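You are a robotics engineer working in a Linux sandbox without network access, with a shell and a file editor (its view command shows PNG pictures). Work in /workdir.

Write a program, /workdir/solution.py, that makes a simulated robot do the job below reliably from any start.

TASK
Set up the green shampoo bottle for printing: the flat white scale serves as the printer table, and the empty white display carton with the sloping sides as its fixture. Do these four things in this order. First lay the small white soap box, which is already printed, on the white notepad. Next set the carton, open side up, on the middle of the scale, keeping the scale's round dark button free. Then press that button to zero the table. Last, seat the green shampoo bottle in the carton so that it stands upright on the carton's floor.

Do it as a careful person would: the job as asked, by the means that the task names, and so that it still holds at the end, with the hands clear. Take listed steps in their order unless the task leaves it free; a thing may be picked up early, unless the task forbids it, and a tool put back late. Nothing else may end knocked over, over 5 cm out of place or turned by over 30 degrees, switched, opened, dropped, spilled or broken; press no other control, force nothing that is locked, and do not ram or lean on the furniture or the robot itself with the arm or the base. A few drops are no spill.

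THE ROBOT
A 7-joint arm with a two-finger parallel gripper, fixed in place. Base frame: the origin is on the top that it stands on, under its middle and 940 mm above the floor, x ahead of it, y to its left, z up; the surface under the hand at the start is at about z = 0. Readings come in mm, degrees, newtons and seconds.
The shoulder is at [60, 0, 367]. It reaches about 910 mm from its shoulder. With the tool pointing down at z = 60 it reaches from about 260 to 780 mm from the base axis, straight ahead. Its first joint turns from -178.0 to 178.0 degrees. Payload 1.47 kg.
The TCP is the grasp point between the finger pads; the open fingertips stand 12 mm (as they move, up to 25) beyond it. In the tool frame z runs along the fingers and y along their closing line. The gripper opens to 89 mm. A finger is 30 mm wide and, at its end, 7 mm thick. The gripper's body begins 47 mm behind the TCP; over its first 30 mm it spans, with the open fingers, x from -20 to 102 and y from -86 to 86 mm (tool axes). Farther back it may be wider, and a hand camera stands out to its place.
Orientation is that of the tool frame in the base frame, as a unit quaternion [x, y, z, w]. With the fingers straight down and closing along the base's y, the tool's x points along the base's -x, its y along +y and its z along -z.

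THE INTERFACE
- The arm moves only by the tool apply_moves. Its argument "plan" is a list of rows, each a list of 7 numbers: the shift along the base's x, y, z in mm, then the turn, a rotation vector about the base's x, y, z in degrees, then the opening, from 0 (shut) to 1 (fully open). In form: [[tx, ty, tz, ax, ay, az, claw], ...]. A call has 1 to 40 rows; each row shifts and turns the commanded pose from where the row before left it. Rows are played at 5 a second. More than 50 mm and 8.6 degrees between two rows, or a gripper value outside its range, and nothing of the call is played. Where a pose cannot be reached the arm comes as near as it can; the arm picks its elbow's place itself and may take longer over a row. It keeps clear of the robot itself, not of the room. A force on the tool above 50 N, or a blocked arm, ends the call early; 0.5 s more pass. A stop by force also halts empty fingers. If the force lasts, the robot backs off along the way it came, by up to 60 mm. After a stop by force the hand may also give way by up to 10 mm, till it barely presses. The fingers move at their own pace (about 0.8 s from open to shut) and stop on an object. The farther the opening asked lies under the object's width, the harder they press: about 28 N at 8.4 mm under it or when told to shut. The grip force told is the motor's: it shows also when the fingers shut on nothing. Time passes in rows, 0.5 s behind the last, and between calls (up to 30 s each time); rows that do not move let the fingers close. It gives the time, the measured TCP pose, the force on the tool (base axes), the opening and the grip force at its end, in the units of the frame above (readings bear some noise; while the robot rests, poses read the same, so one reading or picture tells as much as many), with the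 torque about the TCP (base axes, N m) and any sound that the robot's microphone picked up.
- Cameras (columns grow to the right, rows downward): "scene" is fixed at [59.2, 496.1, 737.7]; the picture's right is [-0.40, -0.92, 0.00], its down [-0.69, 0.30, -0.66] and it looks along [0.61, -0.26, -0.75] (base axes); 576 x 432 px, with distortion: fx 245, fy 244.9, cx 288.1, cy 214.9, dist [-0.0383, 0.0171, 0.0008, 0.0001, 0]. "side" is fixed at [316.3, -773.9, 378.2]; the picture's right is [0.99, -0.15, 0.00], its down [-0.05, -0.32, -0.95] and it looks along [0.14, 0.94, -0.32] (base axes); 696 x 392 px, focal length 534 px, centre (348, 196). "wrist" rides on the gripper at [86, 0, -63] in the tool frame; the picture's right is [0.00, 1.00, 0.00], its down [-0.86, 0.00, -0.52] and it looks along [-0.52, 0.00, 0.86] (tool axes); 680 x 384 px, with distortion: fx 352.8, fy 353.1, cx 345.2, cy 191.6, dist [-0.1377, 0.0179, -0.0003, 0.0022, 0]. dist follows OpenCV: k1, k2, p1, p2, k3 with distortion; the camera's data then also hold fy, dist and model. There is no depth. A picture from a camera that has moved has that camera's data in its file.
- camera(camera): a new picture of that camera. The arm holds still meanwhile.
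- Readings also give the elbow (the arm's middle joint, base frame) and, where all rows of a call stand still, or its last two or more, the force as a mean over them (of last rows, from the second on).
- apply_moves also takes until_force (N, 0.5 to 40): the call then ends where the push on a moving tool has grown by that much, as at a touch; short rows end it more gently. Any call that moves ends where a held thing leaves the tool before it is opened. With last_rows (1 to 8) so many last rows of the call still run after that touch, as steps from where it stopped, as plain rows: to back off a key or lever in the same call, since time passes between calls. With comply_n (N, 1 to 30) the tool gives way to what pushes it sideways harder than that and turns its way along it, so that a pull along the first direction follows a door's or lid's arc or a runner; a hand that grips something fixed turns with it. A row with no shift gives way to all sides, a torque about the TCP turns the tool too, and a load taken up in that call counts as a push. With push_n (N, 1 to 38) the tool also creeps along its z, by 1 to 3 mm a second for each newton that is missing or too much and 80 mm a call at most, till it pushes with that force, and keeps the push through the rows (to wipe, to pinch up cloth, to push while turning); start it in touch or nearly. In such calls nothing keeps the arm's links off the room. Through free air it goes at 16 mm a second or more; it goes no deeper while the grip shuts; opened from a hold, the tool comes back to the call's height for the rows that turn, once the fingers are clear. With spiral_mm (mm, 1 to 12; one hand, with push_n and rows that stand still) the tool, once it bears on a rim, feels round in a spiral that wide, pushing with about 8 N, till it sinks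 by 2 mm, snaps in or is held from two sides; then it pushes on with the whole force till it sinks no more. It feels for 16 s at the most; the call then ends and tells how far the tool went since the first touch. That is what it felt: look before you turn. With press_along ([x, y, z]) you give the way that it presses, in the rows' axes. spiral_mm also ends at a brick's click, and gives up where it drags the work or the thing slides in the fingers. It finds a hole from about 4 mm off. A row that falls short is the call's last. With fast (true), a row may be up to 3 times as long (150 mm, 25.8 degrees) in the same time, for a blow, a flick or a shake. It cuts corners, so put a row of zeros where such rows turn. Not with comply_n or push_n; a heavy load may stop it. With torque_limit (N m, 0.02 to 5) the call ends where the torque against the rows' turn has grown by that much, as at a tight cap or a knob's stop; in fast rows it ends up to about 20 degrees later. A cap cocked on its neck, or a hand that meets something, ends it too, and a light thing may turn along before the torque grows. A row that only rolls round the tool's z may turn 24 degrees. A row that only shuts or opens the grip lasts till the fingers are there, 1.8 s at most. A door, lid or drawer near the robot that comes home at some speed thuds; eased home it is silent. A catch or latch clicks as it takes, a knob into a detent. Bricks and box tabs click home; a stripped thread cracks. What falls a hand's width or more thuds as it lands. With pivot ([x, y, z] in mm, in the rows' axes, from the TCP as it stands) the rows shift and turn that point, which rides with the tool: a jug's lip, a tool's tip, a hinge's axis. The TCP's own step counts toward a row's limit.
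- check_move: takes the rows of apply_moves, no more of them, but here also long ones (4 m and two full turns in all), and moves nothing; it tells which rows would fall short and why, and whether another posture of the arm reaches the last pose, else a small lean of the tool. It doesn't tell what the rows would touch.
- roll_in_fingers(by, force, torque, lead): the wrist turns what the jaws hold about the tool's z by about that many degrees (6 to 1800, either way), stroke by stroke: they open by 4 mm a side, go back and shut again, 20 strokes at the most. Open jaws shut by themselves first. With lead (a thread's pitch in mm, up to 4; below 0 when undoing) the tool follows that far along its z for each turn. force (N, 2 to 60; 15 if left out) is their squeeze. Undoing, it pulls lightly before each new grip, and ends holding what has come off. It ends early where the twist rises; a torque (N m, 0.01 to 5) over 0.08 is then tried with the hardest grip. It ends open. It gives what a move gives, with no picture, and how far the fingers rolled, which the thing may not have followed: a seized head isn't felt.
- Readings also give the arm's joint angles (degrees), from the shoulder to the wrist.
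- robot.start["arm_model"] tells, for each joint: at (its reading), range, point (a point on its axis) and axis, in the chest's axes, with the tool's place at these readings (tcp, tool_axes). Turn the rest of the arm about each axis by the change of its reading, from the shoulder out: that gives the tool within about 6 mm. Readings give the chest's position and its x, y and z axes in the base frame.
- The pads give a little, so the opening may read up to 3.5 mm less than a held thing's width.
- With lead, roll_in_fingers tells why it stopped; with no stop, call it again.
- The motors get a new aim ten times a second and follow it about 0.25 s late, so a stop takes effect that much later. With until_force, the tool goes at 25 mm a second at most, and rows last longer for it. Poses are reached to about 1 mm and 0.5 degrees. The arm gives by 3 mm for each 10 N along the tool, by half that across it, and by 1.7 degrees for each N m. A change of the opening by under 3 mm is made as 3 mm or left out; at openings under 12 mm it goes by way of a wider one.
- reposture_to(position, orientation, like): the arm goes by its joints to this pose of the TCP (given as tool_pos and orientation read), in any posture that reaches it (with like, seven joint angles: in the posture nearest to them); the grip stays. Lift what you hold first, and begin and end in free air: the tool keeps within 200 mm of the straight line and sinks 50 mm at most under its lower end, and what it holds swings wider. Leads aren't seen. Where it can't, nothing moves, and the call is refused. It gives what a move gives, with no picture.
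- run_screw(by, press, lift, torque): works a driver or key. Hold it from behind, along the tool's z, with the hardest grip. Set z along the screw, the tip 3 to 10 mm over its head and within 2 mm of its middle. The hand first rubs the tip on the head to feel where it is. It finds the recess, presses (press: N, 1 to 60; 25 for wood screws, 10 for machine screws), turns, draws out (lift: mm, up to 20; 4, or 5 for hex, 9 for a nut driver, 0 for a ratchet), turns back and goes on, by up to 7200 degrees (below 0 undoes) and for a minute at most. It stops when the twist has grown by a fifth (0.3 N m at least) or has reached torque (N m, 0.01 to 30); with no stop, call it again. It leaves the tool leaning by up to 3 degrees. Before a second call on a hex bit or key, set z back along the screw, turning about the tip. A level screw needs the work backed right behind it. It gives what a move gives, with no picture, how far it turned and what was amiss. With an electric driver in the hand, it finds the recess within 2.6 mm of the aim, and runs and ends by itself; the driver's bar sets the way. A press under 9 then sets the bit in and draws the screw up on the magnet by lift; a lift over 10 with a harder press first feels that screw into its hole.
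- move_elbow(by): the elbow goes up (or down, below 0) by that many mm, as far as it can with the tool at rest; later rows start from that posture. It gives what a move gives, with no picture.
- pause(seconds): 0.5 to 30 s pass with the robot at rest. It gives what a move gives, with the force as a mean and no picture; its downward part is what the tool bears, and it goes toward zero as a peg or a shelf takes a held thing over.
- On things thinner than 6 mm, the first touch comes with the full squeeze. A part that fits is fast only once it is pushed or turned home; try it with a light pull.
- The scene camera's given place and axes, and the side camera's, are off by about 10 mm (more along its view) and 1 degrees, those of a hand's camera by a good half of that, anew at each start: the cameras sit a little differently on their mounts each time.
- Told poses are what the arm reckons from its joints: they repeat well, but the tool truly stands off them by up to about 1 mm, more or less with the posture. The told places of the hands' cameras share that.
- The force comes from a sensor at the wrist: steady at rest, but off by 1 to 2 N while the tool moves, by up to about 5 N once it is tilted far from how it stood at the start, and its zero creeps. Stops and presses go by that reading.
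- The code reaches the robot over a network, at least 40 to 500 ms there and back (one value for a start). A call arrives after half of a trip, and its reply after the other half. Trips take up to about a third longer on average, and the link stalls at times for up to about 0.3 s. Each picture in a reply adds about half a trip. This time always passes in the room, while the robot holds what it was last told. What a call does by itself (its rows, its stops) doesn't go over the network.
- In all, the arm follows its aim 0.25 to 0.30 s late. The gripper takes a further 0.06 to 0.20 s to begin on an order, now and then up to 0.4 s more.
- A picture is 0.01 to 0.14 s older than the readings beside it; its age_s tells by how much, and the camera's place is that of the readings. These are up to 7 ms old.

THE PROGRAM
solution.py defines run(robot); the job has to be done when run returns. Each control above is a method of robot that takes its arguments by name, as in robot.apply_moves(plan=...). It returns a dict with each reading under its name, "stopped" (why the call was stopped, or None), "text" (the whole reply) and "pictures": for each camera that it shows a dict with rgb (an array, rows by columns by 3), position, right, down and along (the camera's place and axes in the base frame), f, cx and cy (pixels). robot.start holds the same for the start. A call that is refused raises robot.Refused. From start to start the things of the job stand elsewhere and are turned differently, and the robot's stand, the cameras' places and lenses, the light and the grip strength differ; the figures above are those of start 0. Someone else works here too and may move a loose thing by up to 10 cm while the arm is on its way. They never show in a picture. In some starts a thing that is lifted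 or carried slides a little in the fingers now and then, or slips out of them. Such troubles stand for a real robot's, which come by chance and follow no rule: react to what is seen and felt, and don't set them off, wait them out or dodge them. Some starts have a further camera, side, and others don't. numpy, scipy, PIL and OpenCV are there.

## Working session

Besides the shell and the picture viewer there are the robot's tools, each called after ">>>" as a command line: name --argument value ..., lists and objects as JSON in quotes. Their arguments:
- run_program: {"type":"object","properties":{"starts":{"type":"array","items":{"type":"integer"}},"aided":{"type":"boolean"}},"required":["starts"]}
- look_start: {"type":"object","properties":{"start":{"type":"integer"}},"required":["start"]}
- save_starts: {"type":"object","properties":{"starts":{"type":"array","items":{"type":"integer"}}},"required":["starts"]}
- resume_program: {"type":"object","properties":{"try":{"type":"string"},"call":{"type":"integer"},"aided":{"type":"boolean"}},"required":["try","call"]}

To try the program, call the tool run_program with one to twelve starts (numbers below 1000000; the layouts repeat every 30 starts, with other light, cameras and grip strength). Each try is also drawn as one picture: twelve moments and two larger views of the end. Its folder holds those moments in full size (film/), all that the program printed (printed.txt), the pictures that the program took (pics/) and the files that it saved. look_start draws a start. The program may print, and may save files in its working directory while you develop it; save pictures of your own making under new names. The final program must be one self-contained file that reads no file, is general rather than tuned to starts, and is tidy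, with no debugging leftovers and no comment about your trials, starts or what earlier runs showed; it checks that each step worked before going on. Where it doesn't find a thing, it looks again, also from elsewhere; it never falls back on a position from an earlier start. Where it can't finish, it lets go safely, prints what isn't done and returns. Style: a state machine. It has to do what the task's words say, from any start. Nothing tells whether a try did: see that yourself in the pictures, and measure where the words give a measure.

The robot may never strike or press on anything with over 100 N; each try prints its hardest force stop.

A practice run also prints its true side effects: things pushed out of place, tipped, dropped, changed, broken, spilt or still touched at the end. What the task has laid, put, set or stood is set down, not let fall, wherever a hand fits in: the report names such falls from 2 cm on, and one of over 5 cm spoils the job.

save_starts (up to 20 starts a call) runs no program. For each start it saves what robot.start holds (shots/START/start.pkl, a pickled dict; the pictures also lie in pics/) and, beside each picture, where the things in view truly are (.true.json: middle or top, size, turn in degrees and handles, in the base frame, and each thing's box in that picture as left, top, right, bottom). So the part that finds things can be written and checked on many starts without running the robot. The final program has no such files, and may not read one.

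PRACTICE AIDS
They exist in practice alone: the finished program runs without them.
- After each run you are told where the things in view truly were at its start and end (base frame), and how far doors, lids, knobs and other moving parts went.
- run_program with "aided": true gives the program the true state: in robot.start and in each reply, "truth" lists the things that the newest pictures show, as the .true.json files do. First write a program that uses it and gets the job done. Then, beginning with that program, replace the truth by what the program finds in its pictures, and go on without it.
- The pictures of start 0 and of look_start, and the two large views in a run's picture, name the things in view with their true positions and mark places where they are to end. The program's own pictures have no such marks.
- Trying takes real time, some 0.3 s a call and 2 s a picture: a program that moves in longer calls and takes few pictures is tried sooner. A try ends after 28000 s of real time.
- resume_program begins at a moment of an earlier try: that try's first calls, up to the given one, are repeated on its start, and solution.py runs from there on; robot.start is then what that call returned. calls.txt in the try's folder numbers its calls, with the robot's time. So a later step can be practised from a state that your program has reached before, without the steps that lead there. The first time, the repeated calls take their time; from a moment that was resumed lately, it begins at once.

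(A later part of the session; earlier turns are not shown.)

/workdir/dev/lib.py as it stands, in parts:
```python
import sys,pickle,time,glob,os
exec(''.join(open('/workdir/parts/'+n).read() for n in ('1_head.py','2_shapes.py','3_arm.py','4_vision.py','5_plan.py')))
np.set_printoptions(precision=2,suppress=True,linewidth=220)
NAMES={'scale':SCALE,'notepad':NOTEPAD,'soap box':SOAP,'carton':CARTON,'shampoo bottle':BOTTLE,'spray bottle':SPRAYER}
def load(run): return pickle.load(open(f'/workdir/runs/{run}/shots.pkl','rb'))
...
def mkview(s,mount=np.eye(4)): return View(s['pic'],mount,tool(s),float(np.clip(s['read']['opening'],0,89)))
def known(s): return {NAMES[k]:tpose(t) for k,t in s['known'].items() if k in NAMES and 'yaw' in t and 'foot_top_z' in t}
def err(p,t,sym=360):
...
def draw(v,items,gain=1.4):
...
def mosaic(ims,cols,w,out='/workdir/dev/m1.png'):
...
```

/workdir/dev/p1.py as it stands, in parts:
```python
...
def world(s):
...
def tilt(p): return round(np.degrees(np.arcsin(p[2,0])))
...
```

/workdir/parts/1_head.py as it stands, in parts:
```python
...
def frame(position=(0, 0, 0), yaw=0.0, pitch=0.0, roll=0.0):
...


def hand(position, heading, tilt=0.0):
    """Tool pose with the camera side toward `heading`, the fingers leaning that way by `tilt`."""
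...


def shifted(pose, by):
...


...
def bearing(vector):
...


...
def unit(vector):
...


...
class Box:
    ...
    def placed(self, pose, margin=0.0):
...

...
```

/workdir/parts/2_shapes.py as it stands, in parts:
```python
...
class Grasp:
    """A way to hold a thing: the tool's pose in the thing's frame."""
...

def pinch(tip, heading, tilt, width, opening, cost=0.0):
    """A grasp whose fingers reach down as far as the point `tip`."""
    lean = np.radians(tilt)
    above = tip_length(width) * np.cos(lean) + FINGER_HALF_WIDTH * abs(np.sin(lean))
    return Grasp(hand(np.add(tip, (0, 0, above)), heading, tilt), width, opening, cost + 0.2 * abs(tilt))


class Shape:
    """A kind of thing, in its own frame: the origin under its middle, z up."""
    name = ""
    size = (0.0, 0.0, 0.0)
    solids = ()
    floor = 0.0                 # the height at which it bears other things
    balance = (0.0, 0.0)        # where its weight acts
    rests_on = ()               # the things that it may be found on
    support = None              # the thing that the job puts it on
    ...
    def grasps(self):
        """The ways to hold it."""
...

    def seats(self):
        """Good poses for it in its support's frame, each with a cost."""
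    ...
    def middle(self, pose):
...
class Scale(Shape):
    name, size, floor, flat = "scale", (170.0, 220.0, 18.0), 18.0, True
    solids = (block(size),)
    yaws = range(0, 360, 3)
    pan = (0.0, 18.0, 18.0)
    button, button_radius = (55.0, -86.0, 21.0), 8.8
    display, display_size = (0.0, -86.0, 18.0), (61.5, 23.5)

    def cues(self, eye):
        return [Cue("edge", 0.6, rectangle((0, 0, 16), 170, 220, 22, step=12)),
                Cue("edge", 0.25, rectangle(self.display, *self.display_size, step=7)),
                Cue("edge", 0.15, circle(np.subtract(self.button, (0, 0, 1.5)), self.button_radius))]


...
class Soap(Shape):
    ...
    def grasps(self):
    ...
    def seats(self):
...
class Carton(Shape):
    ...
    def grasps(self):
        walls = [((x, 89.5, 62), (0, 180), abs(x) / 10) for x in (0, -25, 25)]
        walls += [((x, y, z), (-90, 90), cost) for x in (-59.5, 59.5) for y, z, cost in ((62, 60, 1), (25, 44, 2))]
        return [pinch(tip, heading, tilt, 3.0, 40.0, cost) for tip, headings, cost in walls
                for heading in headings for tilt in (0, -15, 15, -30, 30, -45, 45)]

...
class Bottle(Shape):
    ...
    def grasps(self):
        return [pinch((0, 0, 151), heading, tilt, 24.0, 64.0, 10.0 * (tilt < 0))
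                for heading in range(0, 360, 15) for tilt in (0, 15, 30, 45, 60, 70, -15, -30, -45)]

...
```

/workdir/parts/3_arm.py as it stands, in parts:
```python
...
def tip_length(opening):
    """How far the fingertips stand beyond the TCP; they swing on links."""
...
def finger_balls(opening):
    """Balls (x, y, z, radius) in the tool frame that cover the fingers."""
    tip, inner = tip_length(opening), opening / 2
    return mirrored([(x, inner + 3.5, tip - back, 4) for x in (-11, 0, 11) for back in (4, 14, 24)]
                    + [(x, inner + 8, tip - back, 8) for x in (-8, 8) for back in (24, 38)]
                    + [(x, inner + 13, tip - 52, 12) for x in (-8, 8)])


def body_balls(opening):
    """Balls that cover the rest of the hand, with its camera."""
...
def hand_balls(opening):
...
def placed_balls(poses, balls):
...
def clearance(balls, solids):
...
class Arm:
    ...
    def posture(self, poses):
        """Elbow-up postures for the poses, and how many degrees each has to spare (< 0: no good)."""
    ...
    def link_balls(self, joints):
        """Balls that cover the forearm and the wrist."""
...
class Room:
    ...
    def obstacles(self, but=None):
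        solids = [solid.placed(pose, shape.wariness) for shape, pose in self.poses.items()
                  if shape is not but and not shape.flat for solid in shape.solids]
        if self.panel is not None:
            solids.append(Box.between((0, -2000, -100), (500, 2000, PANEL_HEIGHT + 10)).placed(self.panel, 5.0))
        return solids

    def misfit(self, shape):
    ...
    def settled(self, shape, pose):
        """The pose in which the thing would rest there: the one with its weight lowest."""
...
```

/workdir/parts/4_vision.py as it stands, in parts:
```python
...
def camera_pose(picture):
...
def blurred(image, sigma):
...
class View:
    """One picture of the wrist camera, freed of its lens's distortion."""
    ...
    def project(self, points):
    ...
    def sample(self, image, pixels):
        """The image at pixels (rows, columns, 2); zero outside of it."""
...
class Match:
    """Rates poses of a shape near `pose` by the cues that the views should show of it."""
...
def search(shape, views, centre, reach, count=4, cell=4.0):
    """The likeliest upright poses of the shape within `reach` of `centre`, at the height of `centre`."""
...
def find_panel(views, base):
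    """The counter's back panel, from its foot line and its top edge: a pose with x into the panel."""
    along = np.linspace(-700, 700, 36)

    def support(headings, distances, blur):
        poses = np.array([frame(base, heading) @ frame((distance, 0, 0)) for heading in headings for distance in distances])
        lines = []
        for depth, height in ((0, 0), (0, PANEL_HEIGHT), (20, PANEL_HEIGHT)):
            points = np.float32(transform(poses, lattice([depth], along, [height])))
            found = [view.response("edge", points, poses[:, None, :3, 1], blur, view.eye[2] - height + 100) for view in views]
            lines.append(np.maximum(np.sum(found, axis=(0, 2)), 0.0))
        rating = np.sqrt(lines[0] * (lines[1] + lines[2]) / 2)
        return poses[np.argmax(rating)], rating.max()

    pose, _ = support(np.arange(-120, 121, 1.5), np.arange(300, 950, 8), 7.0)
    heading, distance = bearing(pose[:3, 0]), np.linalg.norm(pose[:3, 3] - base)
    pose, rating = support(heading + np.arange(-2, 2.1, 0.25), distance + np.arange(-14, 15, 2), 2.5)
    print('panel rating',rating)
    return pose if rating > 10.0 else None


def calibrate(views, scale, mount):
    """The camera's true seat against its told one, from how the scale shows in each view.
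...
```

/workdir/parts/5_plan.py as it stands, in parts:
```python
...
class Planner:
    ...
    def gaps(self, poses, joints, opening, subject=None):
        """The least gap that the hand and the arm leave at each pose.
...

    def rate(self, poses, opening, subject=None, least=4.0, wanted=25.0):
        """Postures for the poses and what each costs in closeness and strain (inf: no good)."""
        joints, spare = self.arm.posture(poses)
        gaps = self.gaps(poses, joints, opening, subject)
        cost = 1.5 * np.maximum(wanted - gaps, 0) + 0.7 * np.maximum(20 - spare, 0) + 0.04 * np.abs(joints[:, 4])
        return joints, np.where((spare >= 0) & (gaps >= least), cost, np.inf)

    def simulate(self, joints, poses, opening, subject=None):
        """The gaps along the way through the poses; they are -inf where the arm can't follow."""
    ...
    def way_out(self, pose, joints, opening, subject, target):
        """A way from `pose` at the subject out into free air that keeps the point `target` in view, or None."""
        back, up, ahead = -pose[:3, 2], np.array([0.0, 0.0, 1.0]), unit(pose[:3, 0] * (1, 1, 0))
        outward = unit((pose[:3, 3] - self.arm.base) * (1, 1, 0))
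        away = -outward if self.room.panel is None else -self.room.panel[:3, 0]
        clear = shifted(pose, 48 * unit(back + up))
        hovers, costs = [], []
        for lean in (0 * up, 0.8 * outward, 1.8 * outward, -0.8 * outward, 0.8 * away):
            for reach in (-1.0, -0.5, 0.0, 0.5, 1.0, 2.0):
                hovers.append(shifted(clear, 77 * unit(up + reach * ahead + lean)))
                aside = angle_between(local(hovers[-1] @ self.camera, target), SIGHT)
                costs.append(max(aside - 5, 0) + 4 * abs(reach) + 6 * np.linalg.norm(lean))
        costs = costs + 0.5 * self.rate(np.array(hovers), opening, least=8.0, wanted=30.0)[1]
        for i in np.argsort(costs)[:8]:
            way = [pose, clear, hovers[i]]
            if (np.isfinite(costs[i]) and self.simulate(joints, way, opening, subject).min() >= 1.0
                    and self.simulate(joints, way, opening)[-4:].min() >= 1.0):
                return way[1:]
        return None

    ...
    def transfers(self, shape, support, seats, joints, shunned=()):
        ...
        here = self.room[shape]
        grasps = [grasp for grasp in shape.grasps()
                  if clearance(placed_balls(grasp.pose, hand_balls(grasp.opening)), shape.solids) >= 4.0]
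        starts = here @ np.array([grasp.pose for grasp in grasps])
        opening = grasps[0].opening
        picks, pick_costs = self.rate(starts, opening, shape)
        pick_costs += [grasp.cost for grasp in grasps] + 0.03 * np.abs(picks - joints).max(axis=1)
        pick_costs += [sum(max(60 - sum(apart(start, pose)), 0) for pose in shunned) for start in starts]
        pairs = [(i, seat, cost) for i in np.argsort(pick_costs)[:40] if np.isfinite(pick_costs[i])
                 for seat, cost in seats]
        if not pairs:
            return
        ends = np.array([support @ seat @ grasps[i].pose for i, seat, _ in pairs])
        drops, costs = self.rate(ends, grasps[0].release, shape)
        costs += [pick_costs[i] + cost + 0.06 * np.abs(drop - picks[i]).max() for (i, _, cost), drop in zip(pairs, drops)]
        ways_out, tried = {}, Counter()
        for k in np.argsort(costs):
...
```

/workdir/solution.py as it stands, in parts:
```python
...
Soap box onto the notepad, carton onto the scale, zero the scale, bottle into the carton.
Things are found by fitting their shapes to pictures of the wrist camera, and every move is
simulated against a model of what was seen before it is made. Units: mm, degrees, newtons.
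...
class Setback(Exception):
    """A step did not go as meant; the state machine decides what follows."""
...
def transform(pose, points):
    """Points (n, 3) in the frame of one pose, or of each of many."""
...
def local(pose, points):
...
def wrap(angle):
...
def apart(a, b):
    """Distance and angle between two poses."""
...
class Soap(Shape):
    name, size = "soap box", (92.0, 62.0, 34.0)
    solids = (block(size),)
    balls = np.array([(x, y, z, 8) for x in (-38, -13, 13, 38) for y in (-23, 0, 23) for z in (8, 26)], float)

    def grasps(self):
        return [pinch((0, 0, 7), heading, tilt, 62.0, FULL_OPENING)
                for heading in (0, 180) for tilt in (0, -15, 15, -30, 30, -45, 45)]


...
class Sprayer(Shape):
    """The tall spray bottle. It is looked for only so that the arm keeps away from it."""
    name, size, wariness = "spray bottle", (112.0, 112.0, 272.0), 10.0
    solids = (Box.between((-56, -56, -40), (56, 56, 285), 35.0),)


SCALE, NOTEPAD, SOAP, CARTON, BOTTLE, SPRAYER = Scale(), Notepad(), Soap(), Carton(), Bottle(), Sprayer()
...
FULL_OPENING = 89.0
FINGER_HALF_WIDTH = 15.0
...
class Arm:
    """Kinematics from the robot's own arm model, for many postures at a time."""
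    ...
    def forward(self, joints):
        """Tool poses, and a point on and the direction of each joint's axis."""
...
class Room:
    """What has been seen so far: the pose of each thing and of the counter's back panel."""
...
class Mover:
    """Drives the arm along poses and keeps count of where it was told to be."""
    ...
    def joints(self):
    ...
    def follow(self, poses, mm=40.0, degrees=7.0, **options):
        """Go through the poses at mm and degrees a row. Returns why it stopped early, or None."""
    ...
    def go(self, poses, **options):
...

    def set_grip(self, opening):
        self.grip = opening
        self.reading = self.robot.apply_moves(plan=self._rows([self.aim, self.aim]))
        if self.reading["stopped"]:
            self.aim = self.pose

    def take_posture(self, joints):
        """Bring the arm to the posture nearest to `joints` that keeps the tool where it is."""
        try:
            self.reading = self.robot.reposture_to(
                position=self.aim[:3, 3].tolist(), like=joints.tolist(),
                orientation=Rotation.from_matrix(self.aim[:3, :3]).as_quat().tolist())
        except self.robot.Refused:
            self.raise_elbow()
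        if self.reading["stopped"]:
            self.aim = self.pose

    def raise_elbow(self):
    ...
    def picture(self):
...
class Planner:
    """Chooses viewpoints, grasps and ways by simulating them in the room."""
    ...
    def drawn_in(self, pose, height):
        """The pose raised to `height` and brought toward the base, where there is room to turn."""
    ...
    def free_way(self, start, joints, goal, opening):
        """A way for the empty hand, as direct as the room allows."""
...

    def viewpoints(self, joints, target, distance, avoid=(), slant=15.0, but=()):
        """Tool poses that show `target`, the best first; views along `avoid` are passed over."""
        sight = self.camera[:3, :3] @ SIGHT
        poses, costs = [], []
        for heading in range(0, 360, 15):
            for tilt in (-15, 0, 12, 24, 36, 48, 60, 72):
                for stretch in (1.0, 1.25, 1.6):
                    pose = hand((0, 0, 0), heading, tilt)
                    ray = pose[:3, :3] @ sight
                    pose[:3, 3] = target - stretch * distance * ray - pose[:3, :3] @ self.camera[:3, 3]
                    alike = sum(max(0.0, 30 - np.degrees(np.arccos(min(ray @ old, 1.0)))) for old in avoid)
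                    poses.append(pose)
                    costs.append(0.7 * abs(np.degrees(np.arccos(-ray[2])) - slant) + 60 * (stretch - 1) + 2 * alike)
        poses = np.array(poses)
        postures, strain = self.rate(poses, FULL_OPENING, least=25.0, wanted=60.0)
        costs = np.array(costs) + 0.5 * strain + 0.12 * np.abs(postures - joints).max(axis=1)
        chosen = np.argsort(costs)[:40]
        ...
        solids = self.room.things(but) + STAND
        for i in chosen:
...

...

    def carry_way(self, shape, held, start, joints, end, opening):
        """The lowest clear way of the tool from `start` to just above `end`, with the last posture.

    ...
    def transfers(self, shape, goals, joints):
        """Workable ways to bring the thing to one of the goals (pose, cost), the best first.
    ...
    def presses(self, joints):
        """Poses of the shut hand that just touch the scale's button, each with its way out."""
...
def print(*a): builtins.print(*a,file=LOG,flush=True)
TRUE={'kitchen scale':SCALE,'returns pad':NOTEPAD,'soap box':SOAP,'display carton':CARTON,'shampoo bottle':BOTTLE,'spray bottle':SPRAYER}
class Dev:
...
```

```bash
cd /workdir; cat > dev/ed.py <<'E'
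H,S,A,V,P,J=['/workdir/parts/'+n for n in ('1_head.py','2_shapes.py','3_arm.py','4_vision.py','5_plan.py','6_job.py')]
def sub(path, old, new):
    s=open(path).read(); assert s.count(old)==1,(path,old,s.count(old)); open(path,'w').write(s.replace(old,new))
def cut(path, start, end, new):
    s=open(path).read(); assert s.count(start)==1,(path,start,s.count(start)); a=s.index(start); b=len(s) if end is None else s.index(end,a+1); open(path,'w').write(s[:a]+new+s[b:])
E
python - <<'E'
exec(open('/workdir/dev/ed.py').read())
sub(A,"for x in (-8, 8) for back in (24, 38)]","for x in (-7, 7) for back in (24, 38)]")
sub(A,"tip - 52, 12) for x in (-8, 8)])","tip - 52, 12) for x in (-5, 5)])")
sub(A,".placed(self.panel, 5.0))",".placed(self.panel, 3.0))")
sub(S,"24.0, 64.0, 10.0 * (tilt < 0))\n                for heading in range(0, 360, 15) for","24.0, 58.0, 10.0 * (tilt < 0))\n                for heading in np.arange(0, 360, 7.5) for")
sub(P,"subject=None, least=4.0, wanted=25.0):","subject=None, least=1.0, wanted=25.0):")
sub(P,"opening, subject).min() >= 1.0\n","opening, subject).min() >= 0.0\n")
sub(P,"opening)[-4:].min() >= 1.0","opening)[-4:].min() >= 0.0")
sub(P,"np.argsort(pick_costs)[:40] if","np.argsort(pick_costs)[:60] if")
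E
(python dev/p1.py "[0,3,5,6]" > dev/o1.txt 2>&1 &) ; python dev/p1.py "[12,13,15,16]" > dev/o2.txt 2>&1; sleep 15; cat dev/o1.txt dev/o2.txt
```

```text
 0 | soap 2s t-15 gap[42. 30.] sp[39.  7.] h43 m21 | cart 5s t0 gap[26. 79.] sp[20. 17.] h43 y90 press 0 | sham 6s t30 gap[27. 78.] sp[24. 24.] h106
 3 | soap 2s t-15 gap[16. 30.] sp[30. 10.] h43 m21 | cart 3s t-15 gap[78. 84.] sp[45. 32.] h43 y90 press 0 | sham 4s t45 gap[22. 75.] sp[33. 22.] h97
 5 | soap 15s t-15 gap[42. 30.] sp[22. 10.] h43 m6 | cart 3s t-15 gap[80. 98.] sp[26. 22.] h43 y90 press 0 | sham 4s t0 gap[44. 74.] sp[30. 28.] h70
 6 | soap 6s t-15 gap[42. 30.] sp[12. 15.] h52 m6 | cart 2s t-15 gap[62. 96.] sp[35. 19.] h43 y90 press -12 | shampoo bottle NONE 0s
12 | soap 3s t-15 gap[42. 30.] sp[31. 12.] h43 m21 | cart 6s t-15 gap[38. 77.] sp[28. 32.] h61 y90 press 0 | sham 5s t0 gap[44. 77.] sp[44. 33.] h70
13 | soap 2s t-15 gap[42. 30.] sp[26.  9.] h43 m6 | cart 3s t0 gap[37. 93.] sp[32. 20.] h43 y-90 press 0 | sham 5s t45 gap[35. 78.] sp[41. 21.] h115
15 | soap 10s t-15 gap[42. 29.] sp[14.  6.] h43 m11 | cart 3s t-15 gap[30. 80.] sp[33. 21.] h43 y90 press -12 | sham 5s t15 gap[27. 79.] sp[35. 19.] h79
16 | soap 3s t-15 gap[42. 26.] sp[38.  6.] h43 m21 | cart 3s t-15 gap[69. 96.] sp[40. 37.] h43 y90 press 0 | sham 3s t60 gap[25. 77.] sp[38. 28.] h88
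```

```bash
cd /workdir; cat > dev/p2.py <<'E'
exec(open('/workdir/dev/p1.py').read().split("if __name__")[0])
arm,room,pl=world(6); print(room[BOTTLE][:3,3],room[CARTON][:3,3])
room.poses[CARTON]=room[SCALE]@CARTON.seats()[0][0]; room.poses[SOAP]=room[NOTEPAD]@frame((0,0,6))
G=BOTTLE.grasps(); P=room[BOTTLE]@np.array([g.pose for g in G]); j,sp=arm.posture(P); g=pl.gaps(P,j,58,BOTTLE); ob=room.obstacles(BOTTLE)
gf=clearance(placed_balls(P,finger_balls(58)),ob); gb=clearance(placed_balls(P,body_balls(58)),ob); gl=clearance(arm.link_balls(j),ob)
for i in np.argsort(-g)[:8]:
    print(round(bearing(P[i,:3,0])),tilt(P[i]),'spare',sp[i].round(),'gap',g[i].round(1),gf[i].round(1),gb[i].round(1),gl[i].round(1),j[i].round(),'own',clearance(placed_balls(G[i].pose, hand_balls(58)), BOTTLE.solids).round(1))
    clear=shifted(P[i],48*unit(-P[i][:3,2]+(0,0,1))); print('   ',pl.simulate(j[i],[P[i],clear],58,BOTTLE), pl.way_out(P[i],j[i],58,BOTTLE,BOTTLE.middle(room[BOTTLE])) is not None)
E
python dev/p2.py
```

```text
[741. 134.   0.] [467. 216.   0.]
-132 -30 spare 22.0 gap 0.9 0.9 6.4 74.8 [  8.  41.   0.  92.  40.  30. 109.] own 16.2
    [ 5.    9.14 13.27] True
-140 -30 spare 16.0 gap -0.5 -0.5 6.3 73.6 [  9.  40.   0.  94.  38.  24. 117.] own 16.5
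    [ 3.62  7.75 11.87] True
-132 -45 spare 20.0 gap -1.0 -1.0 34.0 82.9 [ 7. 40.  0. 96. 76. 28. 74.] own 16.1
    [ 5.13 11.25 17.36] True
47 60 spare 30.0 gap -1.5 -1.5 11.6 71.3 [   4.   41.    0.   98.  104.   38. -133.] own 16.2
    [ 6.52 14.51 20.31] True
-140 -45 spare 13.0 gap -2.3 -2.3 33.9 89.7 [10. 39.  0. 97. 83. 21. 75.] own 16.5
    [ 3.75  9.85 15.95] True
40 70 spare 23.0 gap -2.4 -2.4 7.8 51.3 [   3.   41.    0.  103.  126.   44. -150.] own 16.5
    [2.96 0.89 2.12] True
40 60 spare 24.0 gap -2.8 -2.8 22.9 91.1 [   6.   40.    0.  100.  115.   32. -137.] own 16.5
    [ 5.14 13.11 21.08] True
-125 -30 spare 27.0 gap -3.1 -3.1 6.2 70.5 [  7.  42.   0.  89.  40.  35. 101.] own 15.9
    [0.97 5.05 9.13] True
```

```bash
cd /workdir; python - <<'E'
exec(open('/workdir/dev/ed.py').read())
cut(S,"def pinch(","class Shape",'''def pinch(spot, heading, tilt, width, opening, cost=0.0):
    """A grasp whose finger pads lie over `spot` and reach down as far as it."""
    lean = np.radians(tilt)
    above = tip_length(width) * np.cos(lean) + FINGER_HALF_WIDTH * abs(np.sin(lean))
    pose = hand(np.add(spot, (0, 0, above)), heading, tilt)
    pads = (tip_length(width) - 15.0) * pose[:3, 2] * (1, 1, 0)
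    return Grasp(shifted(pose, -pads), width, opening, cost + 0.2 * abs(tilt))


''')
sub(S,"[pinch(tip, heading, tilt, 3.0, 40.0, cost) for tip, headings","[pinch(spot, heading, tilt, 3.0, 40.0, cost) for spot, headings")
sub(P,"least=1.0, wanted","least=0.5, wanted")
E
python dev/p2.py | head -8; python dev/p1.py "[6]"
python - <<'E'
import pickle,numpy as np
for run in ('006_start1','006_start3','006_start5','005_start0'):
    sh=pickle.load(open(f'/workdir/runs/{run}/shots.pkl','rb'))
    for s in sh:
        if 'bottle' in s['tag'] and s['tag'].split()[0] in('at','lift','carry','out'): print(run,s['tag'],s['read']['wrist_force'],s['read']['ft_torque'],s['known']['shampoo bottle'].get('tilt'))
E
```

```text
[741. 134.   0.] [467. 216.   0.]
-132 -45 spare 20.0 gap 6.2 6.2 41.2 81.0 [ 7. 39.  0. 97. 77. 28. 73.] own 16.1
    [12.33 18.45 24.57] True
40 60 spare 25.0 gap 6.0 6.0 19.9 86.6 [   5.   39.    0.  102.  115.   33. -138.] own 16.5
    [13.94 21.91 29.88] True
-132 -30 spare 21.0 gap 6.0 6.0 11.5 74.5 [  8.  40.   0.  93.  40.  29. 108.] own 16.2
    [10.09 14.23 18.37] True
-140 -45 spare 13.0 gap 4.8 4.8 41.1 96.1 [ 9. 38.  0. 99. 84. 21. 74.] own 16.5
 6 | soap 6s t-15 gap[42. 30.] sp[12. 15.] h52 m6 | cart 3s t-15 gap[60. 96.] sp[35. 19.] h43 y90 press -12 | sham 3s t-30 gap[ 6. 80.] sp[21. 23.] h97
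006_start1 at shampoo bottle [-1.9, 2.1, 0.3] [-0.25, -0.18, -0.29] 0
006_start1 lift shampoo bottle [-1.8, 2.0, -2.5] [-0.22, -0.17, -0.28] 0
006_start1 carry shampoo bottle [-2.1, 1.0, -2.7] [-0.11, -0.22, -0.22] 1
006_start1 out shampoo bottle [-2.3, 0.7, -0.2] [-0.05, -0.25, -0.24] 0
006_start3 at shampoo bottle [0.4, 0.6, 0.1] [-0.03, 0.06, 0.1] 0
006_start3 lift shampoo bottle [0.3, 0.0, -2.3] [0.0, 0.05, 0.07] 0
006_start3 carry shampoo bottle [0.6, 0.2, -2.5] [-0.02, 0.09, 0.09] 0
006_start3 out shampoo bottle [0.0, 0.0, 0.6] [-0.03, 0.01, 0.03] 0
006_start5 at shampoo bottle [-0.4, 0.5, -0.4] [-0.07, -0.06, 0.01] 0
006_start5 lift shampoo bottle [-0.2, 0.3, -3.2] [-0.05, -0.04, 0.01] 0
006_start5 carry shampoo bottle [-0.4, 0.6, -3.0] [-0.09, -0.07, 0.0] 0
006_start5 out shampoo bottle [-0.5, 0.8, -0.2] [-0.1, -0.08, 0.01] 0
005_start0 at shampoo bottle [-0.5, 0.3, -0.1] [-0.04, -0.08, -0.01] 0
005_start0 lift shampoo bottle [-0.2, 0.4, -3.2] [-0.05, -0.04, -0.01] 0
005_start0 carry shampoo bottle [-0.2, 0.6, -3.0] [-0.07, -0.02, 0.0] 0
005_start0 out shampoo bottle [-0.1, 0.2, -0.4] [-0.01, -0.01, -0.01] 0
```

```bash
cd /workdir; python - <<'E'
exec(open('/workdir/dev/ed.py').read())
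sub(V,"    print('panel rating',rating)\n","")
s=open(V).read()
s+='''

def reads_zero(view, scale):
    """Whether the scale's display shows "0 g" in the view."""
    xs, ys = np.meshgrid(np.arange(-28, 28.1, 0.5), np.arange(-9, 9.6, 0.5))
    points = transform(scale, np.dstack([xs, ys, 0 * xs]) + SCALE.display)
    ink = -view.sample(view.rgb, view.project(points)).mean(axis=2)
    zero = 4 * np.abs(np.hypot((xs + 9.7) / 3.9, (ys - 2.0) / 6.3) - 1)
    bowl = 4 * np.abs(np.hypot((xs - 8.3) / 3.8, (ys - 0.5) / 4.8) - 1)
    stem = np.hypot(xs - 12.3, np.maximum(np.abs(ys + 0.5) - 5.5, 0))
    tail = np.hypot(np.maximum(np.abs(xs - 8.5) - 2.5, 0), ys + 8)
    drawn = np.float32(np.exp(-(np.min([zero, bowl, stem, tail], axis=0) / 1.6) ** 2))
    ink, drawn = (image - blurred(image, 8) for image in (ink, drawn))
    return cv2.matchTemplate(ink, drawn[3:-3, 5:-5], cv2.TM_CCOEFF_NORMED).max() > 0.55


class Eyes:
    """Keeps the room up to date from the wrist camera's pictures."""

    AHEAD, ALL_ROUND = np.array([350.0, 0.0, 0.0]), 900.0       # where a search of the whole counter looks
    NEARBY = 140.0
    ENOUGH_COVER = 0.45

    def __init__(self, mover, room, base):
        self.mover, self.room, self.base = mover, room, base
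        self.mount = np.eye(4)

    def view(self):
        return View(self.mover.picture(), self.mount, self.mover.pose, self.mover.opening)

    def align(self, views, guess):
        """Find out how the camera sits, and with it where the scale is. Returns whether that worked."""
        result = calibrate(views, guess, self.mount)
        if result:
            self.mount, self.room.poses[SCALE] = result
        for view in views:
            view.pose = view.told @ self.mount
        return result is not None

    def on_counter(self, pose):
        behind = self.room.panel is not None and local(self.room.panel, pose[:3, 3])[0] > 0
        return not behind and 150 < np.linalg.norm(pose[:3, 3] - self.base) < 1150

    def fitted(self, shape, views, guess):
        """The best resting pose near the guess and its match, which is 0 if too little of it is in view."""
        screens = self.room.screens(shape)
        pose, _ = fit(shape, self.room.settled(shape, guess), views, screens)
        pose, match = fit(shape, self.room.settled(shape, pose), views, screens, blurs=(2.0, 1.2))
        return pose, match * (Match(shape, pose, views, screens).cover >= self.ENOUGH_COVER)

    def candidates(self, shape, views, centre=AHEAD, reach=ALL_ROUND):
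        """Convincing poses of the thing within `reach` of `centre`, with their matches, the best first."""
        guesses = [guess for guess in search(shape, views, centre, reach, count=12) if self.on_counter(guess)]
        found = [self.fitted(shape, views, guess) for guess in guesses[:3 if reach <= self.NEARBY else 6]]
        return sorted((pair for pair in found if pair[1] >= shape.convincing), key=lambda pair: -pair[1])

    def find(self, shape, views):
        """Fix the thing's pose where it was or nearby. Returns whether it was found."""
        was = self.room[shape]
        pose, match = self.fitted(shape, views, was)
        for other, its_match in self.candidates(shape, views, was[:3, 3], self.NEARBY)[:1]:
            if match < shape.convincing or its_match > match + 0.06:
                pose, match = other, its_match
        if match >= shape.convincing:
            self.room.poses[shape] = pose
        return match >= shape.convincing

    def missing(self, shape, views):
        """Whether the views take in the thing's place and do not show it there."""
        match = Match(shape, self.room[shape], views, self.room.screens(shape))
        return match.cover >= 0.6 and match(self.room[shape][None], 4.0)[0] < 0.5 * shape.convincing

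    def unmoved(self, shape, view):
        """Whether the thing is still about where it was, as far as the view can tell."""
        was = self.room[shape]
        if not self.find(shape, [view]):
            return not self.missing(shape, [view])
        distance, angle = apart(was, self.room[shape])
        return distance < 10.0 and angle < 8.0

    def glance(self, views, but):
        """Follow the other things in the views that have been moved."""
        for shape in list(self.room.poses):
            if shape is not but and self.missing(shape, views):
                self.find(shape, views)

    def take_stock(self, views):
        """Look over the whole counter for whatever is not yet known."""
        if SCALE not in self.room:
            guesses = search(SCALE, views, self.AHEAD, self.ALL_ROUND, cell=6.0)
            if not any(self.align(views, guess) for guess in guesses):
                return
        if self.room.panel is None:
            self.room.panel = find_panel(views, self.base)
        for shape in (SPRAYER, BOTTLE, CARTON, NOTEPAD, SOAP):
            if shape not in self.room:
                found = self.candidates(shape, views)
                if shape is SOAP:
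                    found += self.candidates(shape, views, transform(self.room[SCALE], [SCALE.pan])[0], self.NEARBY)
                if found:
                    self.room.poses[shape] = max(found, key=lambda pair: pair[1])[0]
'''
open(V,'w').write(s)
sub(S,"    yaws = range(0, 360, 3)\n","    yaws = range(0, 360, 3)\n    convincing = 0.45\n")
sub(P,"    def viewpoints(self",'''    def swing_is_clear(self, joints, others, opening):
        """Whether the arm has room to change from one posture to the other."""
        postures = np.linspace(joints, others, 9)
        return self.gaps(self.arm.forward(postures)[0], postures, opening).min() > 20.0

    def viewpoints(self''')
E
cat > parts/6_job.py <<'E'


# ---------------------------------------------------------------- the job

STEPS = {SOAP: "lay the soap box on the notepad",
         CARTON: "set the carton on the middle of the scale",
         SCALE: "press the scale's button",
         BOTTLE: "seat the shampoo bottle in the carton"}
NEEDED = (SCALE, NOTEPAD, SOAP, CARTON, BOTTLE)
TRIES_PER_STEP = 9
MOST_SETBACKS = 30

# Each sweep looks round from rings about the base: the hand's radius, height, tilt and bearings.
SWEEPS = (((400, 530, 50, (-66, -33, 0, 33, 66)), (360, 470, 16, (80, 40, 0, -40, -80))),
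          ((420, 550, 62, (-72, -44, -15, 15, 44, 72)), (390, 490, 28, (76, 52, 18, -18, -52, -76))))


class State(Enum):
    SURVEY = auto()
    CHOOSE = auto()
    PLAN = auto()
    APPROACH = auto()
    GRASP = auto()
    CARRY = auto()
    SET_DOWN = auto()
    CHECK = auto()
    ZERO = auto()
    REVIEW = auto()
    RECOVER = auto()
    GIVE_UP = auto()
    END = auto()


class Job:
    """The state machine. Each state is a method that returns the next state or raises a Setback."""

    def __init__(self, robot):
        self.refused = robot.Refused
        self.mover, self.arm, self.room = Mover(robot), Arm(robot.start), Room()
        camera = np.linalg.inv(self.mover.pose) @ camera_pose(robot.start["pictures"]["wrist"])
        self.planner = Planner(self.arm, self.room, camera)
        self.eyes = Eyes(self.mover, self.room, self.arm.base)
        self.done, self.tries, self.setbacks = set(), Counter(), 0
        self.subject = None         # the thing that the step in hand is about
        self.transfer = None
        self.engaged = False        # whether the hand is down at the subject
        self.holding = False
        self.trail = []             # the way that the held thing came
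        self.shunned = []           # grasps that came to nothing

    def run(self):
        state = State.SURVEY
        while state is not State.END:
            try:
                state = getattr(self, state.name.lower())()
            except (Setback, self.refused) as setback:
                print(f"{state.name}: {setback}")
                self.setbacks += 1
                state = State.RECOVER if self.setbacks < MOST_SETBACKS else State.GIVE_UP

    # ---- states

    def survey(self):
        for rings in SWEEPS:
            views = self.sweep(rings)
            self.eyes.take_stock(views)
            if all(shape in self.room for shape in (*NEEDED, SPRAYER)) and self.room.panel is not None:
                break
        lacking = [shape.name for shape in NEEDED if shape not in self.room]
        if lacking:
            raise Setback("not found: " + ", ".join(lacking))
        close = self.locate(SCALE)
        self.eyes.align(views + close, self.room[SCALE])
        return State.CHOOSE

    def choose(self):
        if any(shape not in self.room for shape in NEEDED):
            self.tries[State.SURVEY] += 1
            return State.SURVEY if self.tries[State.SURVEY] < 2 else State.GIVE_UP
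        self.drop_undone()
        self.subject = next((shape for shape in STEPS if shape not in self.done), None)
        if self.subject is None:
            return State.REVIEW
        self.tries[self.subject] += 1
        if self.tries[self.subject] > TRIES_PER_STEP:
            return State.GIVE_UP
        return State.ZERO if self.subject is SCALE else State.PLAN

    def plan(self):
        shape = self.subject
        self.locate(shape.support)
        self.locate(shape)
        support, seats = self.room[shape.support], shape.seats()
        if shape is CARTON:     # its low front is the bottle's way in
            toward = unit(self.room[BOTTLE][:3, 3] - support[:3, 3])
            seats = [(seat, cost + 15.0 * (support @ seat)[:3, 1] @ toward) for seat, cost in seats]
        self.transfer = next(self.planner.transfers(shape, support, seats, self.mover.joints, self.shunned), None)
        if self.transfer is None:
            self.tries[shape] += 3
            raise Setback(f"no way to bring the {shape} to the {shape.support}")
        return State.APPROACH

    def approach(self):
        near, hover = self.transfer.way_out
        self.shunned.append(self.at_subject())
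        self.travel(hover, self.transfer.grasp.opening)
        self.confirm(self.subject)
        self.engaged = True
        self.mover.go([near], mm=25)
        self.confirm(self.subject)
        self.mover.go([self.at_subject()], mm=8, until_force=8)
        return State.GRASP

    def grasp(self):
        self.mover.set_grip(0.0)
        if not self.grips():
            raise Setback(f"the fingers did not close on the {self.subject}")
        self.shunned.pop()
        self.holding, self.trail = True, [self.mover.aim]
        return State.CARRY

    def carry(self):
        shape, mover = self.subject, self.mover
        way = self.planner.carry_way(shape, self.transfer.grasp, mover.aim, mover.joints, self.at_seat())
        if way is None:
            self.shunned.append(self.trail[0])
            raise Setback(f"no way to carry the {shape}")
        self.trail += way
        mover.go(way[:1], mm=12)
        mover.go(way, mm=20, degrees=5)
        if not self.grips():
            raise Setback(f"the {shape} has slipped")
        self.note_load()
        if not self.eyes.unmoved(shape.support, self.eyes.view()):
            raise Setback(f"the {shape.support} has been moved")
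        return State.SET_DOWN

    def set_down(self):
        self.put_down(self.at_seat())
        self.withdraw()
        return State.CHECK

    def check(self):
        shape = self.subject
        views = self.locate(shape)
        self.eyes.find(shape.support, views)
        if self.room.misfit(shape) > 1.0:
            raise Setback(f"the {shape} does not sit well on the {shape.support}")
        self.done.add(shape)
        return State.CHOOSE

    def zero(self):
        mover = self.mover
        if self.tries[SCALE] > 1:
            self.locate(SCALE)
        touch, way = next(self.planner.presses(mover.joints), (None, None))
        if touch is None:
            raise Setback("no way to the scale's button")
        in_scale = np.linalg.inv(self.room[SCALE]) @ touch
        self.travel(way[-1], 0.0)
        self.confirm(SCALE)
        touch = self.room[SCALE] @ in_scale
        self.engaged = True
        mover.go([way[0], shifted(touch, (0, 0, 8))], mm=15)
        mover.follow([shifted(touch, (0, 0, -9))], mm=1.2, until_force=5 + min(2 * self.tries[SCALE], 10))
        mover.go([shifted(touch, (0, 0, 8)), *way], mm=15)
        self.engaged = False
        if not self.shows_zero():
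            raise Setback("the scale does not show zero")
        self.done.add(SCALE)
        return State.CHOOSE

    def review(self):
        for shape in (SOAP, CARTON):
            views = self.locate(shape)
            self.eyes.find(shape.support, views)
        self.eyes.find(BOTTLE, views)
        self.drop_undone()
        if len(self.done) < len(STEPS):
            return State.CHOOSE
        print("Done.")
        return State.END

    def recover(self):
        self.let_go()
        return State.CHOOSE

    def give_up(self):
        try:
            self.let_go()
        except (Setback, self.refused) as setback:
            print(f"{State.GIVE_UP.name}: {setback}")
        print("Not done: " + "; ".join(words for shape, words in STEPS.items() if shape not in self.done) + ".")
        return State.END

    # ---- what holds

    def drop_undone(self):
        """Take back the steps that no longer hold; a carton that is set anew is zeroed anew."""
        self.done -= {shape for shape in self.done if shape.support and self.room.misfit(shape) > 1.7}
        if CARTON not in self.done:
            self.done.discard(SCALE)

    def grips(self):
        width = self.transfer.grasp.width
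        return max(width - 5.0, 0.4 * width) < self.mover.opening < width + 5.0

    def shows_zero(self):
        display, views = transform(self.room[SCALE], [SCALE.display])[0], [self.eyes.view()]
        while not reads_zero(views[-1], self.room[SCALE]):
            if len(views) == 3:
                return False
            views.append(self.look(SCALE, display, 250, views))
        return True

    # ---- looking

    def sweep(self, rings):
        mover = self.mover
        if mover.aim[2, 3] < 420:
            raised = shifted(mover.aim, (0, 0, min(430 - mover.aim[2, 3], 200)))
            mover.follow([raised, self.planner.drawn_in(raised, 520)])
        side, views = np.copysign(1, -bearing(mover.aim[:3, 3] - self.arm.base)), []
        for radius, height, tilt, bearings in rings:
            for heading in side * np.array(bearings):
                spot = transform(frame(self.arm.base, heading), [(radius, 0, height)])[0]
                self.travel(hand(spot, heading, tilt))
                views.append(self.eyes.view())
        return views

    def look(self, shape, target, distance, earlier=()):
        """A view of a point of the thing, from elsewhere than the earlier views."""
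        eyes, slant = [view.eye for view in earlier], 30.0 if shape is BOTTLE or earlier else 15.0
        for pose in self.planner.viewpoints(self.mover.joints, target, distance, shape, eyes, slant):
            try:
                way = self.planner.free_way(self.mover.aim, self.mover.joints, pose, FULL_OPENING)
            except Setback:
                continue
            self.take_way(way, FULL_OPENING)
            return self.eyes.view()
        raise Setback(f"no place from which to see the {shape}")

    def inspect(self, shape):
        """Fix the thing's pose from two close views, trying further ones if need be. Returns them, or None."""
        views = []
        for distance in (330, 330, 420, 420):
            aimed = shape.middle(self.room[shape])
            views.append(self.look(shape, aimed, distance, views))
            found = self.eyes.find(shape, views[-2:])
            if found and len(views) > 1 and np.linalg.norm(shape.middle(self.room[shape]) - aimed) < 25:
                self.eyes.glance(views[-2:], but=shape)
                return views[-2:]
        return None

    def locate(self, shape):
        """Inspect the thing where it was last seen; if it is not there, search the whole counter."""
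        views, last_seen = self.inspect(shape), self.room[shape]
        for rings in SWEEPS:
            for pose, _ in [] if views else self.eyes.candidates(shape, self.sweep(rings))[:2]:
                self.room.poses[shape] = pose
                views = self.inspect(shape)
                if views:
                    break
        if not views:
            self.room.poses[shape] = last_seen
            self.tries[self.subject] += 3
            raise Setback(f"the {shape} is not to be found")
        return views

    def confirm(self, shape):
        view = self.eyes.view()
        if not self.eyes.unmoved(shape, view):
            raise Setback(f"the {shape} has been moved")

    # ---- moving

    def at_subject(self):
        return self.room[self.subject] @ self.transfer.grasp.pose

    def at_seat(self):
        return self.room[self.subject.support] @ self.transfer.seat @ self.transfer.grasp.pose

    def note_load(self):
        self.room.poses[self.subject] = self.mover.pose @ np.linalg.inv(self.transfer.grasp.pose)

    def travel(self, goal, opening=FULL_OPENING):
        mover = self.mover
        self.take_way(self.planner.free_way(mover.aim, mover.joints, goal, max(opening, mover.opening)), opening)

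    def take_way(self, way, opening):
        """Go through free air, and mend the arm's posture if it has drifted from the planned one."""
        mover = self.mover
        mover.grip = opening
        mover.go(way)
        (planned,), _ = self.arm.posture(way[-1][None])
        if np.abs(planned - mover.joints).max() > 25:
            if self.planner.swing_is_clear(mover.joints, planned, opening):
                mover.take_posture(planned)
            else:
                mover.raise_elbow()

    def put_down(self, end):
        """Lower the held thing until it is felt to stand, and open the fingers."""
        mover, touch = self.mover, self.subject.touch
        if not mover.follow([shifted(end, (0, 0, 12))], mm=5, until_force=touch):
            mover.follow([shifted(end, (0, 0, -24))], mm=2, until_force=touch)
        self.release()

    def release(self):
        self.note_load()
        self.room.poses[self.subject] = self.room.settled(self.subject, self.room[self.subject])
        if self.grips():
            self.mover.set_grip(self.transfer.grasp.release)
        self.holding = False

    def withdraw(self):
        mover, shape = self.mover, self.subject
        way = self.planner.way_out(mover.aim, mover.joints, mover.opening, shape, shape.middle(self.room[shape]))
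        mover.go(way or [shifted(mover.aim, 90 * unit((0, 0, 1) - mover.aim[:3, 2]))], mm=20)
        self.engaged = False

    def let_go(self):
        """Put a held thing back where it came from, and take the hand away."""
        mover = self.mover
        if self.holding and self.grips():
            reached = int(np.argmin([sum(apart(pose, mover.aim)) for pose in self.trail]))
            if reached == 0 or not mover.follow(self.trail[reached:0:-1], mm=20, degrees=5):
                self.put_down(self.trail[0])
        if self.holding:
            self.release()
        elif self.engaged and self.subject is not SCALE and mover.grip == 0.0:
            mover.set_grip(self.transfer.grasp.opening)
        if self.engaged:
            self.withdraw()


def run(robot):
    Job(robot).run()
E
cat > dev/wrap.py <<'E'


# ======== dev wrapper
import pickle, time, traceback
TRUE={'kitchen scale':SCALE,'returns pad':NOTEPAD,'soap box':SOAP,'display carton':CARTON,'shampoo bottle':BOTTLE,'spray bottle':SPRAYER}
class D: shots=[]; raw={}; state=''; f=None; job=None; rob=None; moved={}
def L(*a):
    t=D.job.mover.reading['time'] if D.job else 0
    D.f.write(f'{t:6.1f} '+' '.join(str(x) for x in a).replace("the force on the tool changed by as much as was asked; the commanded pose now lies on the row's line, as far along as the tool got",'touch')+'\n'); D.f.flush()
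def note(truth):
    for t in truth or []:
        if t['name'] in TRUE and 'centre' in t:
            sh=TRUE[t['name']]; old=D.raw.get(sh); D.raw[sh]=t
            if old and (np.abs(np.subtract(old['centre'],t['centre'])).max()>3): L('   [truth]',sh,old['centre'],old.get('yaw'),'->',t['centre'],t.get('yaw'),'tilt',t.get('tilt'))
def verr(sh,p):
    t=D.raw.get(sh)
    if not t: return ''
    return f"err {(sh.middle(p)-t['centre']).round().astype(int)} {'' if sh is BOTTLE or 'yaw' not in t else round(wrap(bearing(p[:3,0])-t['yaw']))}"
def _picture(self):
    r=self.robot.camera(camera='wrist'); note(r.get('truth')); p=dict(r['pictures']['wrist'])
    D.shots.append(dict(tag=f'{D.state} {D.job.subject or ""}',pic=p,truth=r.get('truth'),known={str(k):v for k,v in D.raw.items()},room={str(k):v for k,v in D.job.room.poses.items()},mount=D.job.eyes.mount,panel=D.job.room.panel,read={k:v for k,v in self.reading.items() if k not in('pictures','truth')}))
    return p
Mover.picture=_picture
def patch(cls,name,after):
    f=getattr(cls,name)
    def g(self,*a,**k):
        r=f(self,*a,**k); after(self,r,*a,**k); return r
    setattr(cls,name,g)
def _find(self,r,sh,views):
    p=self.room[sh]; m=Match(sh,p,views,self.room.screens(sh))
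    L(f'   find {sh} #{len(D.shots)-1} n{len(views)} {r} m {m(p[None],1.8)[0]:.2f} cov {m.cover:.2f} at',p[:3,3].round().astype(int),verr(sh,p))
patch(Eyes,'find',_find)
patch(Eyes,'candidates',lambda s,r,sh,views,*a: len(views)>3 and L(f'   cands {sh}',[(p[:3,3].round().astype(int).tolist(),round(m,2)) for p,m in r][:3],verr(sh,r[0][0]) if r else ''))
patch(Eyes,'align',lambda s,r,views,g: L('   align',r,s.mount[:3,3].round(1),Rotation.from_matrix(s.mount[:3,:3]).as_rotvec(degrees=True).round(2),verr(SCALE,s.room[SCALE]) if r else ''))
patch(Eyes,'take_stock',lambda s,r,views: L('   panel',None if s.room.panel is None or SCALE not in s.room else (local(s.room.panel,s.room[SCALE][:3,3])[0].round(),round(wrap(bearing(s.room.panel[:3,0])-bearing(s.room[SCALE][:3,0])),1))))
patch(Mover,'follow',lambda s,r,poses,**k: r and L('   stop:',r[:110],'dz',(s.pose[2,3]-poses[-1][2,3]).round(1),'F',s.reading['wrist_force'],'open',s.reading['opening']))
patch(Mover,'set_grip',lambda s,r,o: L('   grip',o,'->',s.reading['opening']))
patch(Mover,'take_posture',lambda s,r,j: L('   reposture',s.joints.round()))
patch(Mover,'raise_elbow',lambda s,r: L('   elbow',s.joints.round()))
patch(Planner,'carry_way',lambda s,r,sh,g,st,j,en: D.state=='carry' and L('   way',None if r is None else [round((p@np.linalg.inv(g.pose))[2,3]) for p in r[::3]],'grasp',g.pose[:3,3].round(),'tilt',round(np.degrees(np.arcsin(g.pose[2,0]))),'J',j.round()))
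def _state(name):
    f=getattr(Job,name)
    def g(self):
        D.state=name
        if name!='choose': L(name.upper(),self.subject or '')
        try: return f(self)
        except Exception as e: L('!! SETBACK',type(e).__name__,e); raise
    setattr(Job,name,g)
for _s in State:
    if _s is not State.END: _state(_s.name.lower())
def run(robot):
    D.f=open('dev.txt','w'); note(robot.start.get('truth')); t0=time.process_time()
    try:
        D.job=Job(robot); D.job.run()
    except Exception: L(traceback.format_exc()); raise
    finally:
        L('END done',[str(s) for s in D.job.done],'cpu',round(time.process_time()-t0),'pics',len(D.shots),'setbacks',D.job.setbacks)
        pickle.dump(D.shots,open('shots.pkl','wb'))
E
cat > dev/build.sh <<'E'
cd /workdir; cat parts/[1-6]_*.py > solution.py; [ "$1" = dev ] && cat dev/wrap.py >> solution.py; python -m py_compile solution.py; wc -l solution.py
E
bash dev/build.sh dev; python -m pyflakes solution.py 2>&1 | head
```

```text
1615 solution.py
python3.13: No module named pyflakes
```

```bash
cd /workdir; cat > dev/e1.py <<'E'
exec(open('/workdir/dev/lib.py').read())
for run in eval(sys.argv[1]):
    sh=load(run); K=known(sh[10]); room=Room(); e=Eyes(None,room,np.array([60.,0,0])); t0=time.time()
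    views=[mkview(s) for s in sh if s['tag'] in ('A','B')]
    e.take_stock(views); print(run,f'{time.time()-t0:.0f}s',None if room.panel is None else local(room.panel,room[SCALE][:3,3]).round())
    for k,p in room.poses.items(): print('   ',k,err(p,K[k]) if k in K else '')
    for i,s in enumerate(sh):
        w=s['tag'].split(' ',1)
        if w[0] in('look','hover','near','out') and w[1] in NAMES and NAMES[w[1]] in room:
            k=NAMES[w[1]]; v=mkview(s,e.mount); T=known(s)
            if w[0]=='out': room.poses[k]=room.settled(k,shifted(T[k],(5,5,0)))
            t0=time.time(); r=e.unmoved(k,v); m=Match(k,room[k],[v],room.screens(k)); print('  ',s['tag'],r,err(room[k],T[k]),f'm {m(room[k][None],1.8)[0]:.2f} cov {m.cover:.2f} {time.time()-t0:.1f}s','missing',[str(o) for o in room.poses if e.missing(o,[v])])
        if s['tag'] in('pressed','hover button'): print('  ',s['tag'],reads_zero(mkview(s,e.mount),room[SCALE]))
E
(python dev/e1.py "['006_start1']" > dev/o1.txt 2>&1 &) ; python dev/e1.py "['006_start5']" > dev/o2.txt 2>&1; sleep 8; cat dev/o1.txt dev/o2.txt
```

```text
006_start1 68s [-415. -408.    0.]
    scale d [ 1.1 -0.1  0. ] yaw   0.2 tilt 0.0
    spray bottle d [4.8 0.5 0. ] yaw   3.2 tilt 0.0
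    shampoo bottle d [ 1.5 -0.3  0. ] yaw  22.0 tilt 0.0
    carton d [3.5 1.1 0. ] yaw   0.1 tilt 0.0
    notepad d [1.4 0.1 0. ] yaw   0.0 tilt 0.0
    soap box d [ 0.3 -0.1 -0. ] yaw  -0.4 tilt 0.0
   look soap box True d [ 2.1 -3.1 -0. ] yaw   0.2 tilt 0.0 m 0.75 cov 0.80 1.5s missing []
   hover soap box True d [ 2.4 -0.1 -0. ] yaw   0.2 tilt 0.0 m 0.63 cov 0.84 1.2s missing []
   near soap box True d [ 3.2 -0.1 -0. ] yaw   0.8 tilt 0.0 m 0.55 cov 0.84 1.4s missing []
   out soap box True d [ 2.7 -0.9 -0. ] yaw   0.0 tilt 0.0 m 0.42 cov 0.84 1.1s missing []
   look carton True d [3.4 0.6 0. ] yaw   0.4 tilt 0.0 m 0.56 cov 0.82 1.0s missing []
   hover carton True d [ 4.2 -0.9  0. ] yaw   0.4 tilt 0.0 m 0.57 cov 0.89 1.3s missing []
   near carton True d [ 3.4 -1.5  0. ] yaw   0.5 tilt 0.0 m 0.56 cov 0.83 1.4s missing []
   out carton True d [-0.2 -0.7  0. ] yaw   0.2 tilt 0.0 m 0.57 cov 0.88 2.1s missing []
   look carton True d [3.9 0.2 0. ] yaw   0.3 tilt 0.0 m 0.59 cov 0.90 1.1s missing []
   hover carton True d [ 3.8 -1.6  0. ] yaw   0.2 tilt 0.0 m 0.57 cov 0.90 1.6s missing []
   near carton True d [ 4.3 -2.1  0. ] yaw   0.1 tilt 0.0 m 0.58 cov 0.83 1.2s missing []
   out carton True d [0.9 0.3 0. ] yaw   0.3 tilt 0.0 m 0.57 cov 0.91 1.3s missing []
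   hover button False
   pressed True
   look shampoo bottle True d [0.2 1.4 0. ] yaw  22.0 tilt 0.0 m 0.85 cov 1.00 0.9s missing []
   hover shampoo bottle True d [0.5 1.4 0. ] yaw  22.0 tilt 0.0 m 0.82 cov 1.00 0.9s missing []
   near shampoo bottle True d [ 1.7 -2.9  0. ] yaw  22.0 tilt 0.0 m 0.44 cov 1.00 0.8s missing []
   out shampoo bottle True d [-2.2  0.   0. ] yaw   0.0 tilt 0.0 m 0.72 cov 1.00 0.7s missing []
006_start5 67s [-417. -305.    0.]
    scale d [ 1.2 -5.4  0. ] yaw   0.1 tilt 0.0
    spray bottle d [ 6. -5.  0.] yaw   0.8 tilt 0.0
    shampoo bottle d [ 3.6 -5.2  0. ] yaw -64.0 tilt 0.0
    carton d [ 4.2 -4.3  0. ] yaw   0.7 tilt 0.0
    notepad d [2.5 2.2 0. ] yaw  -0.0 tilt 0.0
    soap box d [ 2.  -4.9  0. ] yaw   0.2 tilt 0.0
   look soap box True d [ 0.6 -0.1 -0. ] yaw  -0.0 tilt 0.0 m 0.77 cov 0.80 1.6s missing []
   hover soap box True d [-1.5 -2.6 -0. ] yaw  -0.4 tilt 0.0 m 0.62 cov 0.84 1.3s missing ['notepad']
   near soap box True d [-1.8 -1.6 -0. ] yaw   0.2 tilt 0.0 m 0.59 cov 0.84 1.5s missing []
   out soap box False d [  2.2 117.   -2.4] yaw 163.2 tilt 4.5 m 0.48 cov 0.59 1.1s missing []
   look carton True d [ 0.1 -2.4  0. ] yaw   0.3 tilt 0.0 m 0.54 cov 0.99 1.0s missing ['notepad', 'soap box']
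   hover carton True d [-1.6 -2.9  0. ] yaw   0.1 tilt 0.0 m 0.53 cov 0.82 1.2s missing []
   near carton True d [-1.4 -2.5  0. ] yaw   0.1 tilt 0.0 m 0.54 cov 0.74 1.1s missing []
   out carton True d [-3.   1.4  0. ] yaw  -0.2 tilt 0.0 m 0.58 cov 0.78 1.6s missing []
   hover button True
   pressed False
   look shampoo bottle True d [-2.   0.1  0. ] yaw -64.0 tilt 0.0 m 0.85 cov 1.00 1.3s missing []
   hover shampoo bottle True d [-1.3  0.1  0. ] yaw -64.0 tilt 0.0 m 0.81 cov 1.00 0.8s missing []
   near shampoo bottle True d [-0.8  0.3  0. ] yaw -64.0 tilt 0.0 m 0.81 cov 1.00 1.0s missing []
   out shampoo bottle True d [-1.2 -1.9  0. ] yaw   0.0 tilt 0.0 m 0.64 cov 1.00 1.0s missing []
```

```bash
cd /workdir; cat > dev/e2.py <<'E'
exec(open('/workdir/dev/lib.py').read())
mounts=pickle.load(open('/workdir/dev/mounts.pkl','rb'))
run='006_start5'; sh=load(run); ims=[]
for s in sh:
    if s['tag'] in('hover button','pressed','out soap box','hover soap box'):
        v=mkview(s,mounts[run]); K=known(s); ims.append(draw(v,[(k,K[k],(0,0,255)) for k in (SCALE,SOAP,NOTEPAD)],1.0))
        if 'soap' not in s['tag']: print(s['tag'],reads_zero(v,K[SCALE]))
mosaic(ims,2,800)
E
python dev/e2.py
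```

```text
hover button False
pressed True
```

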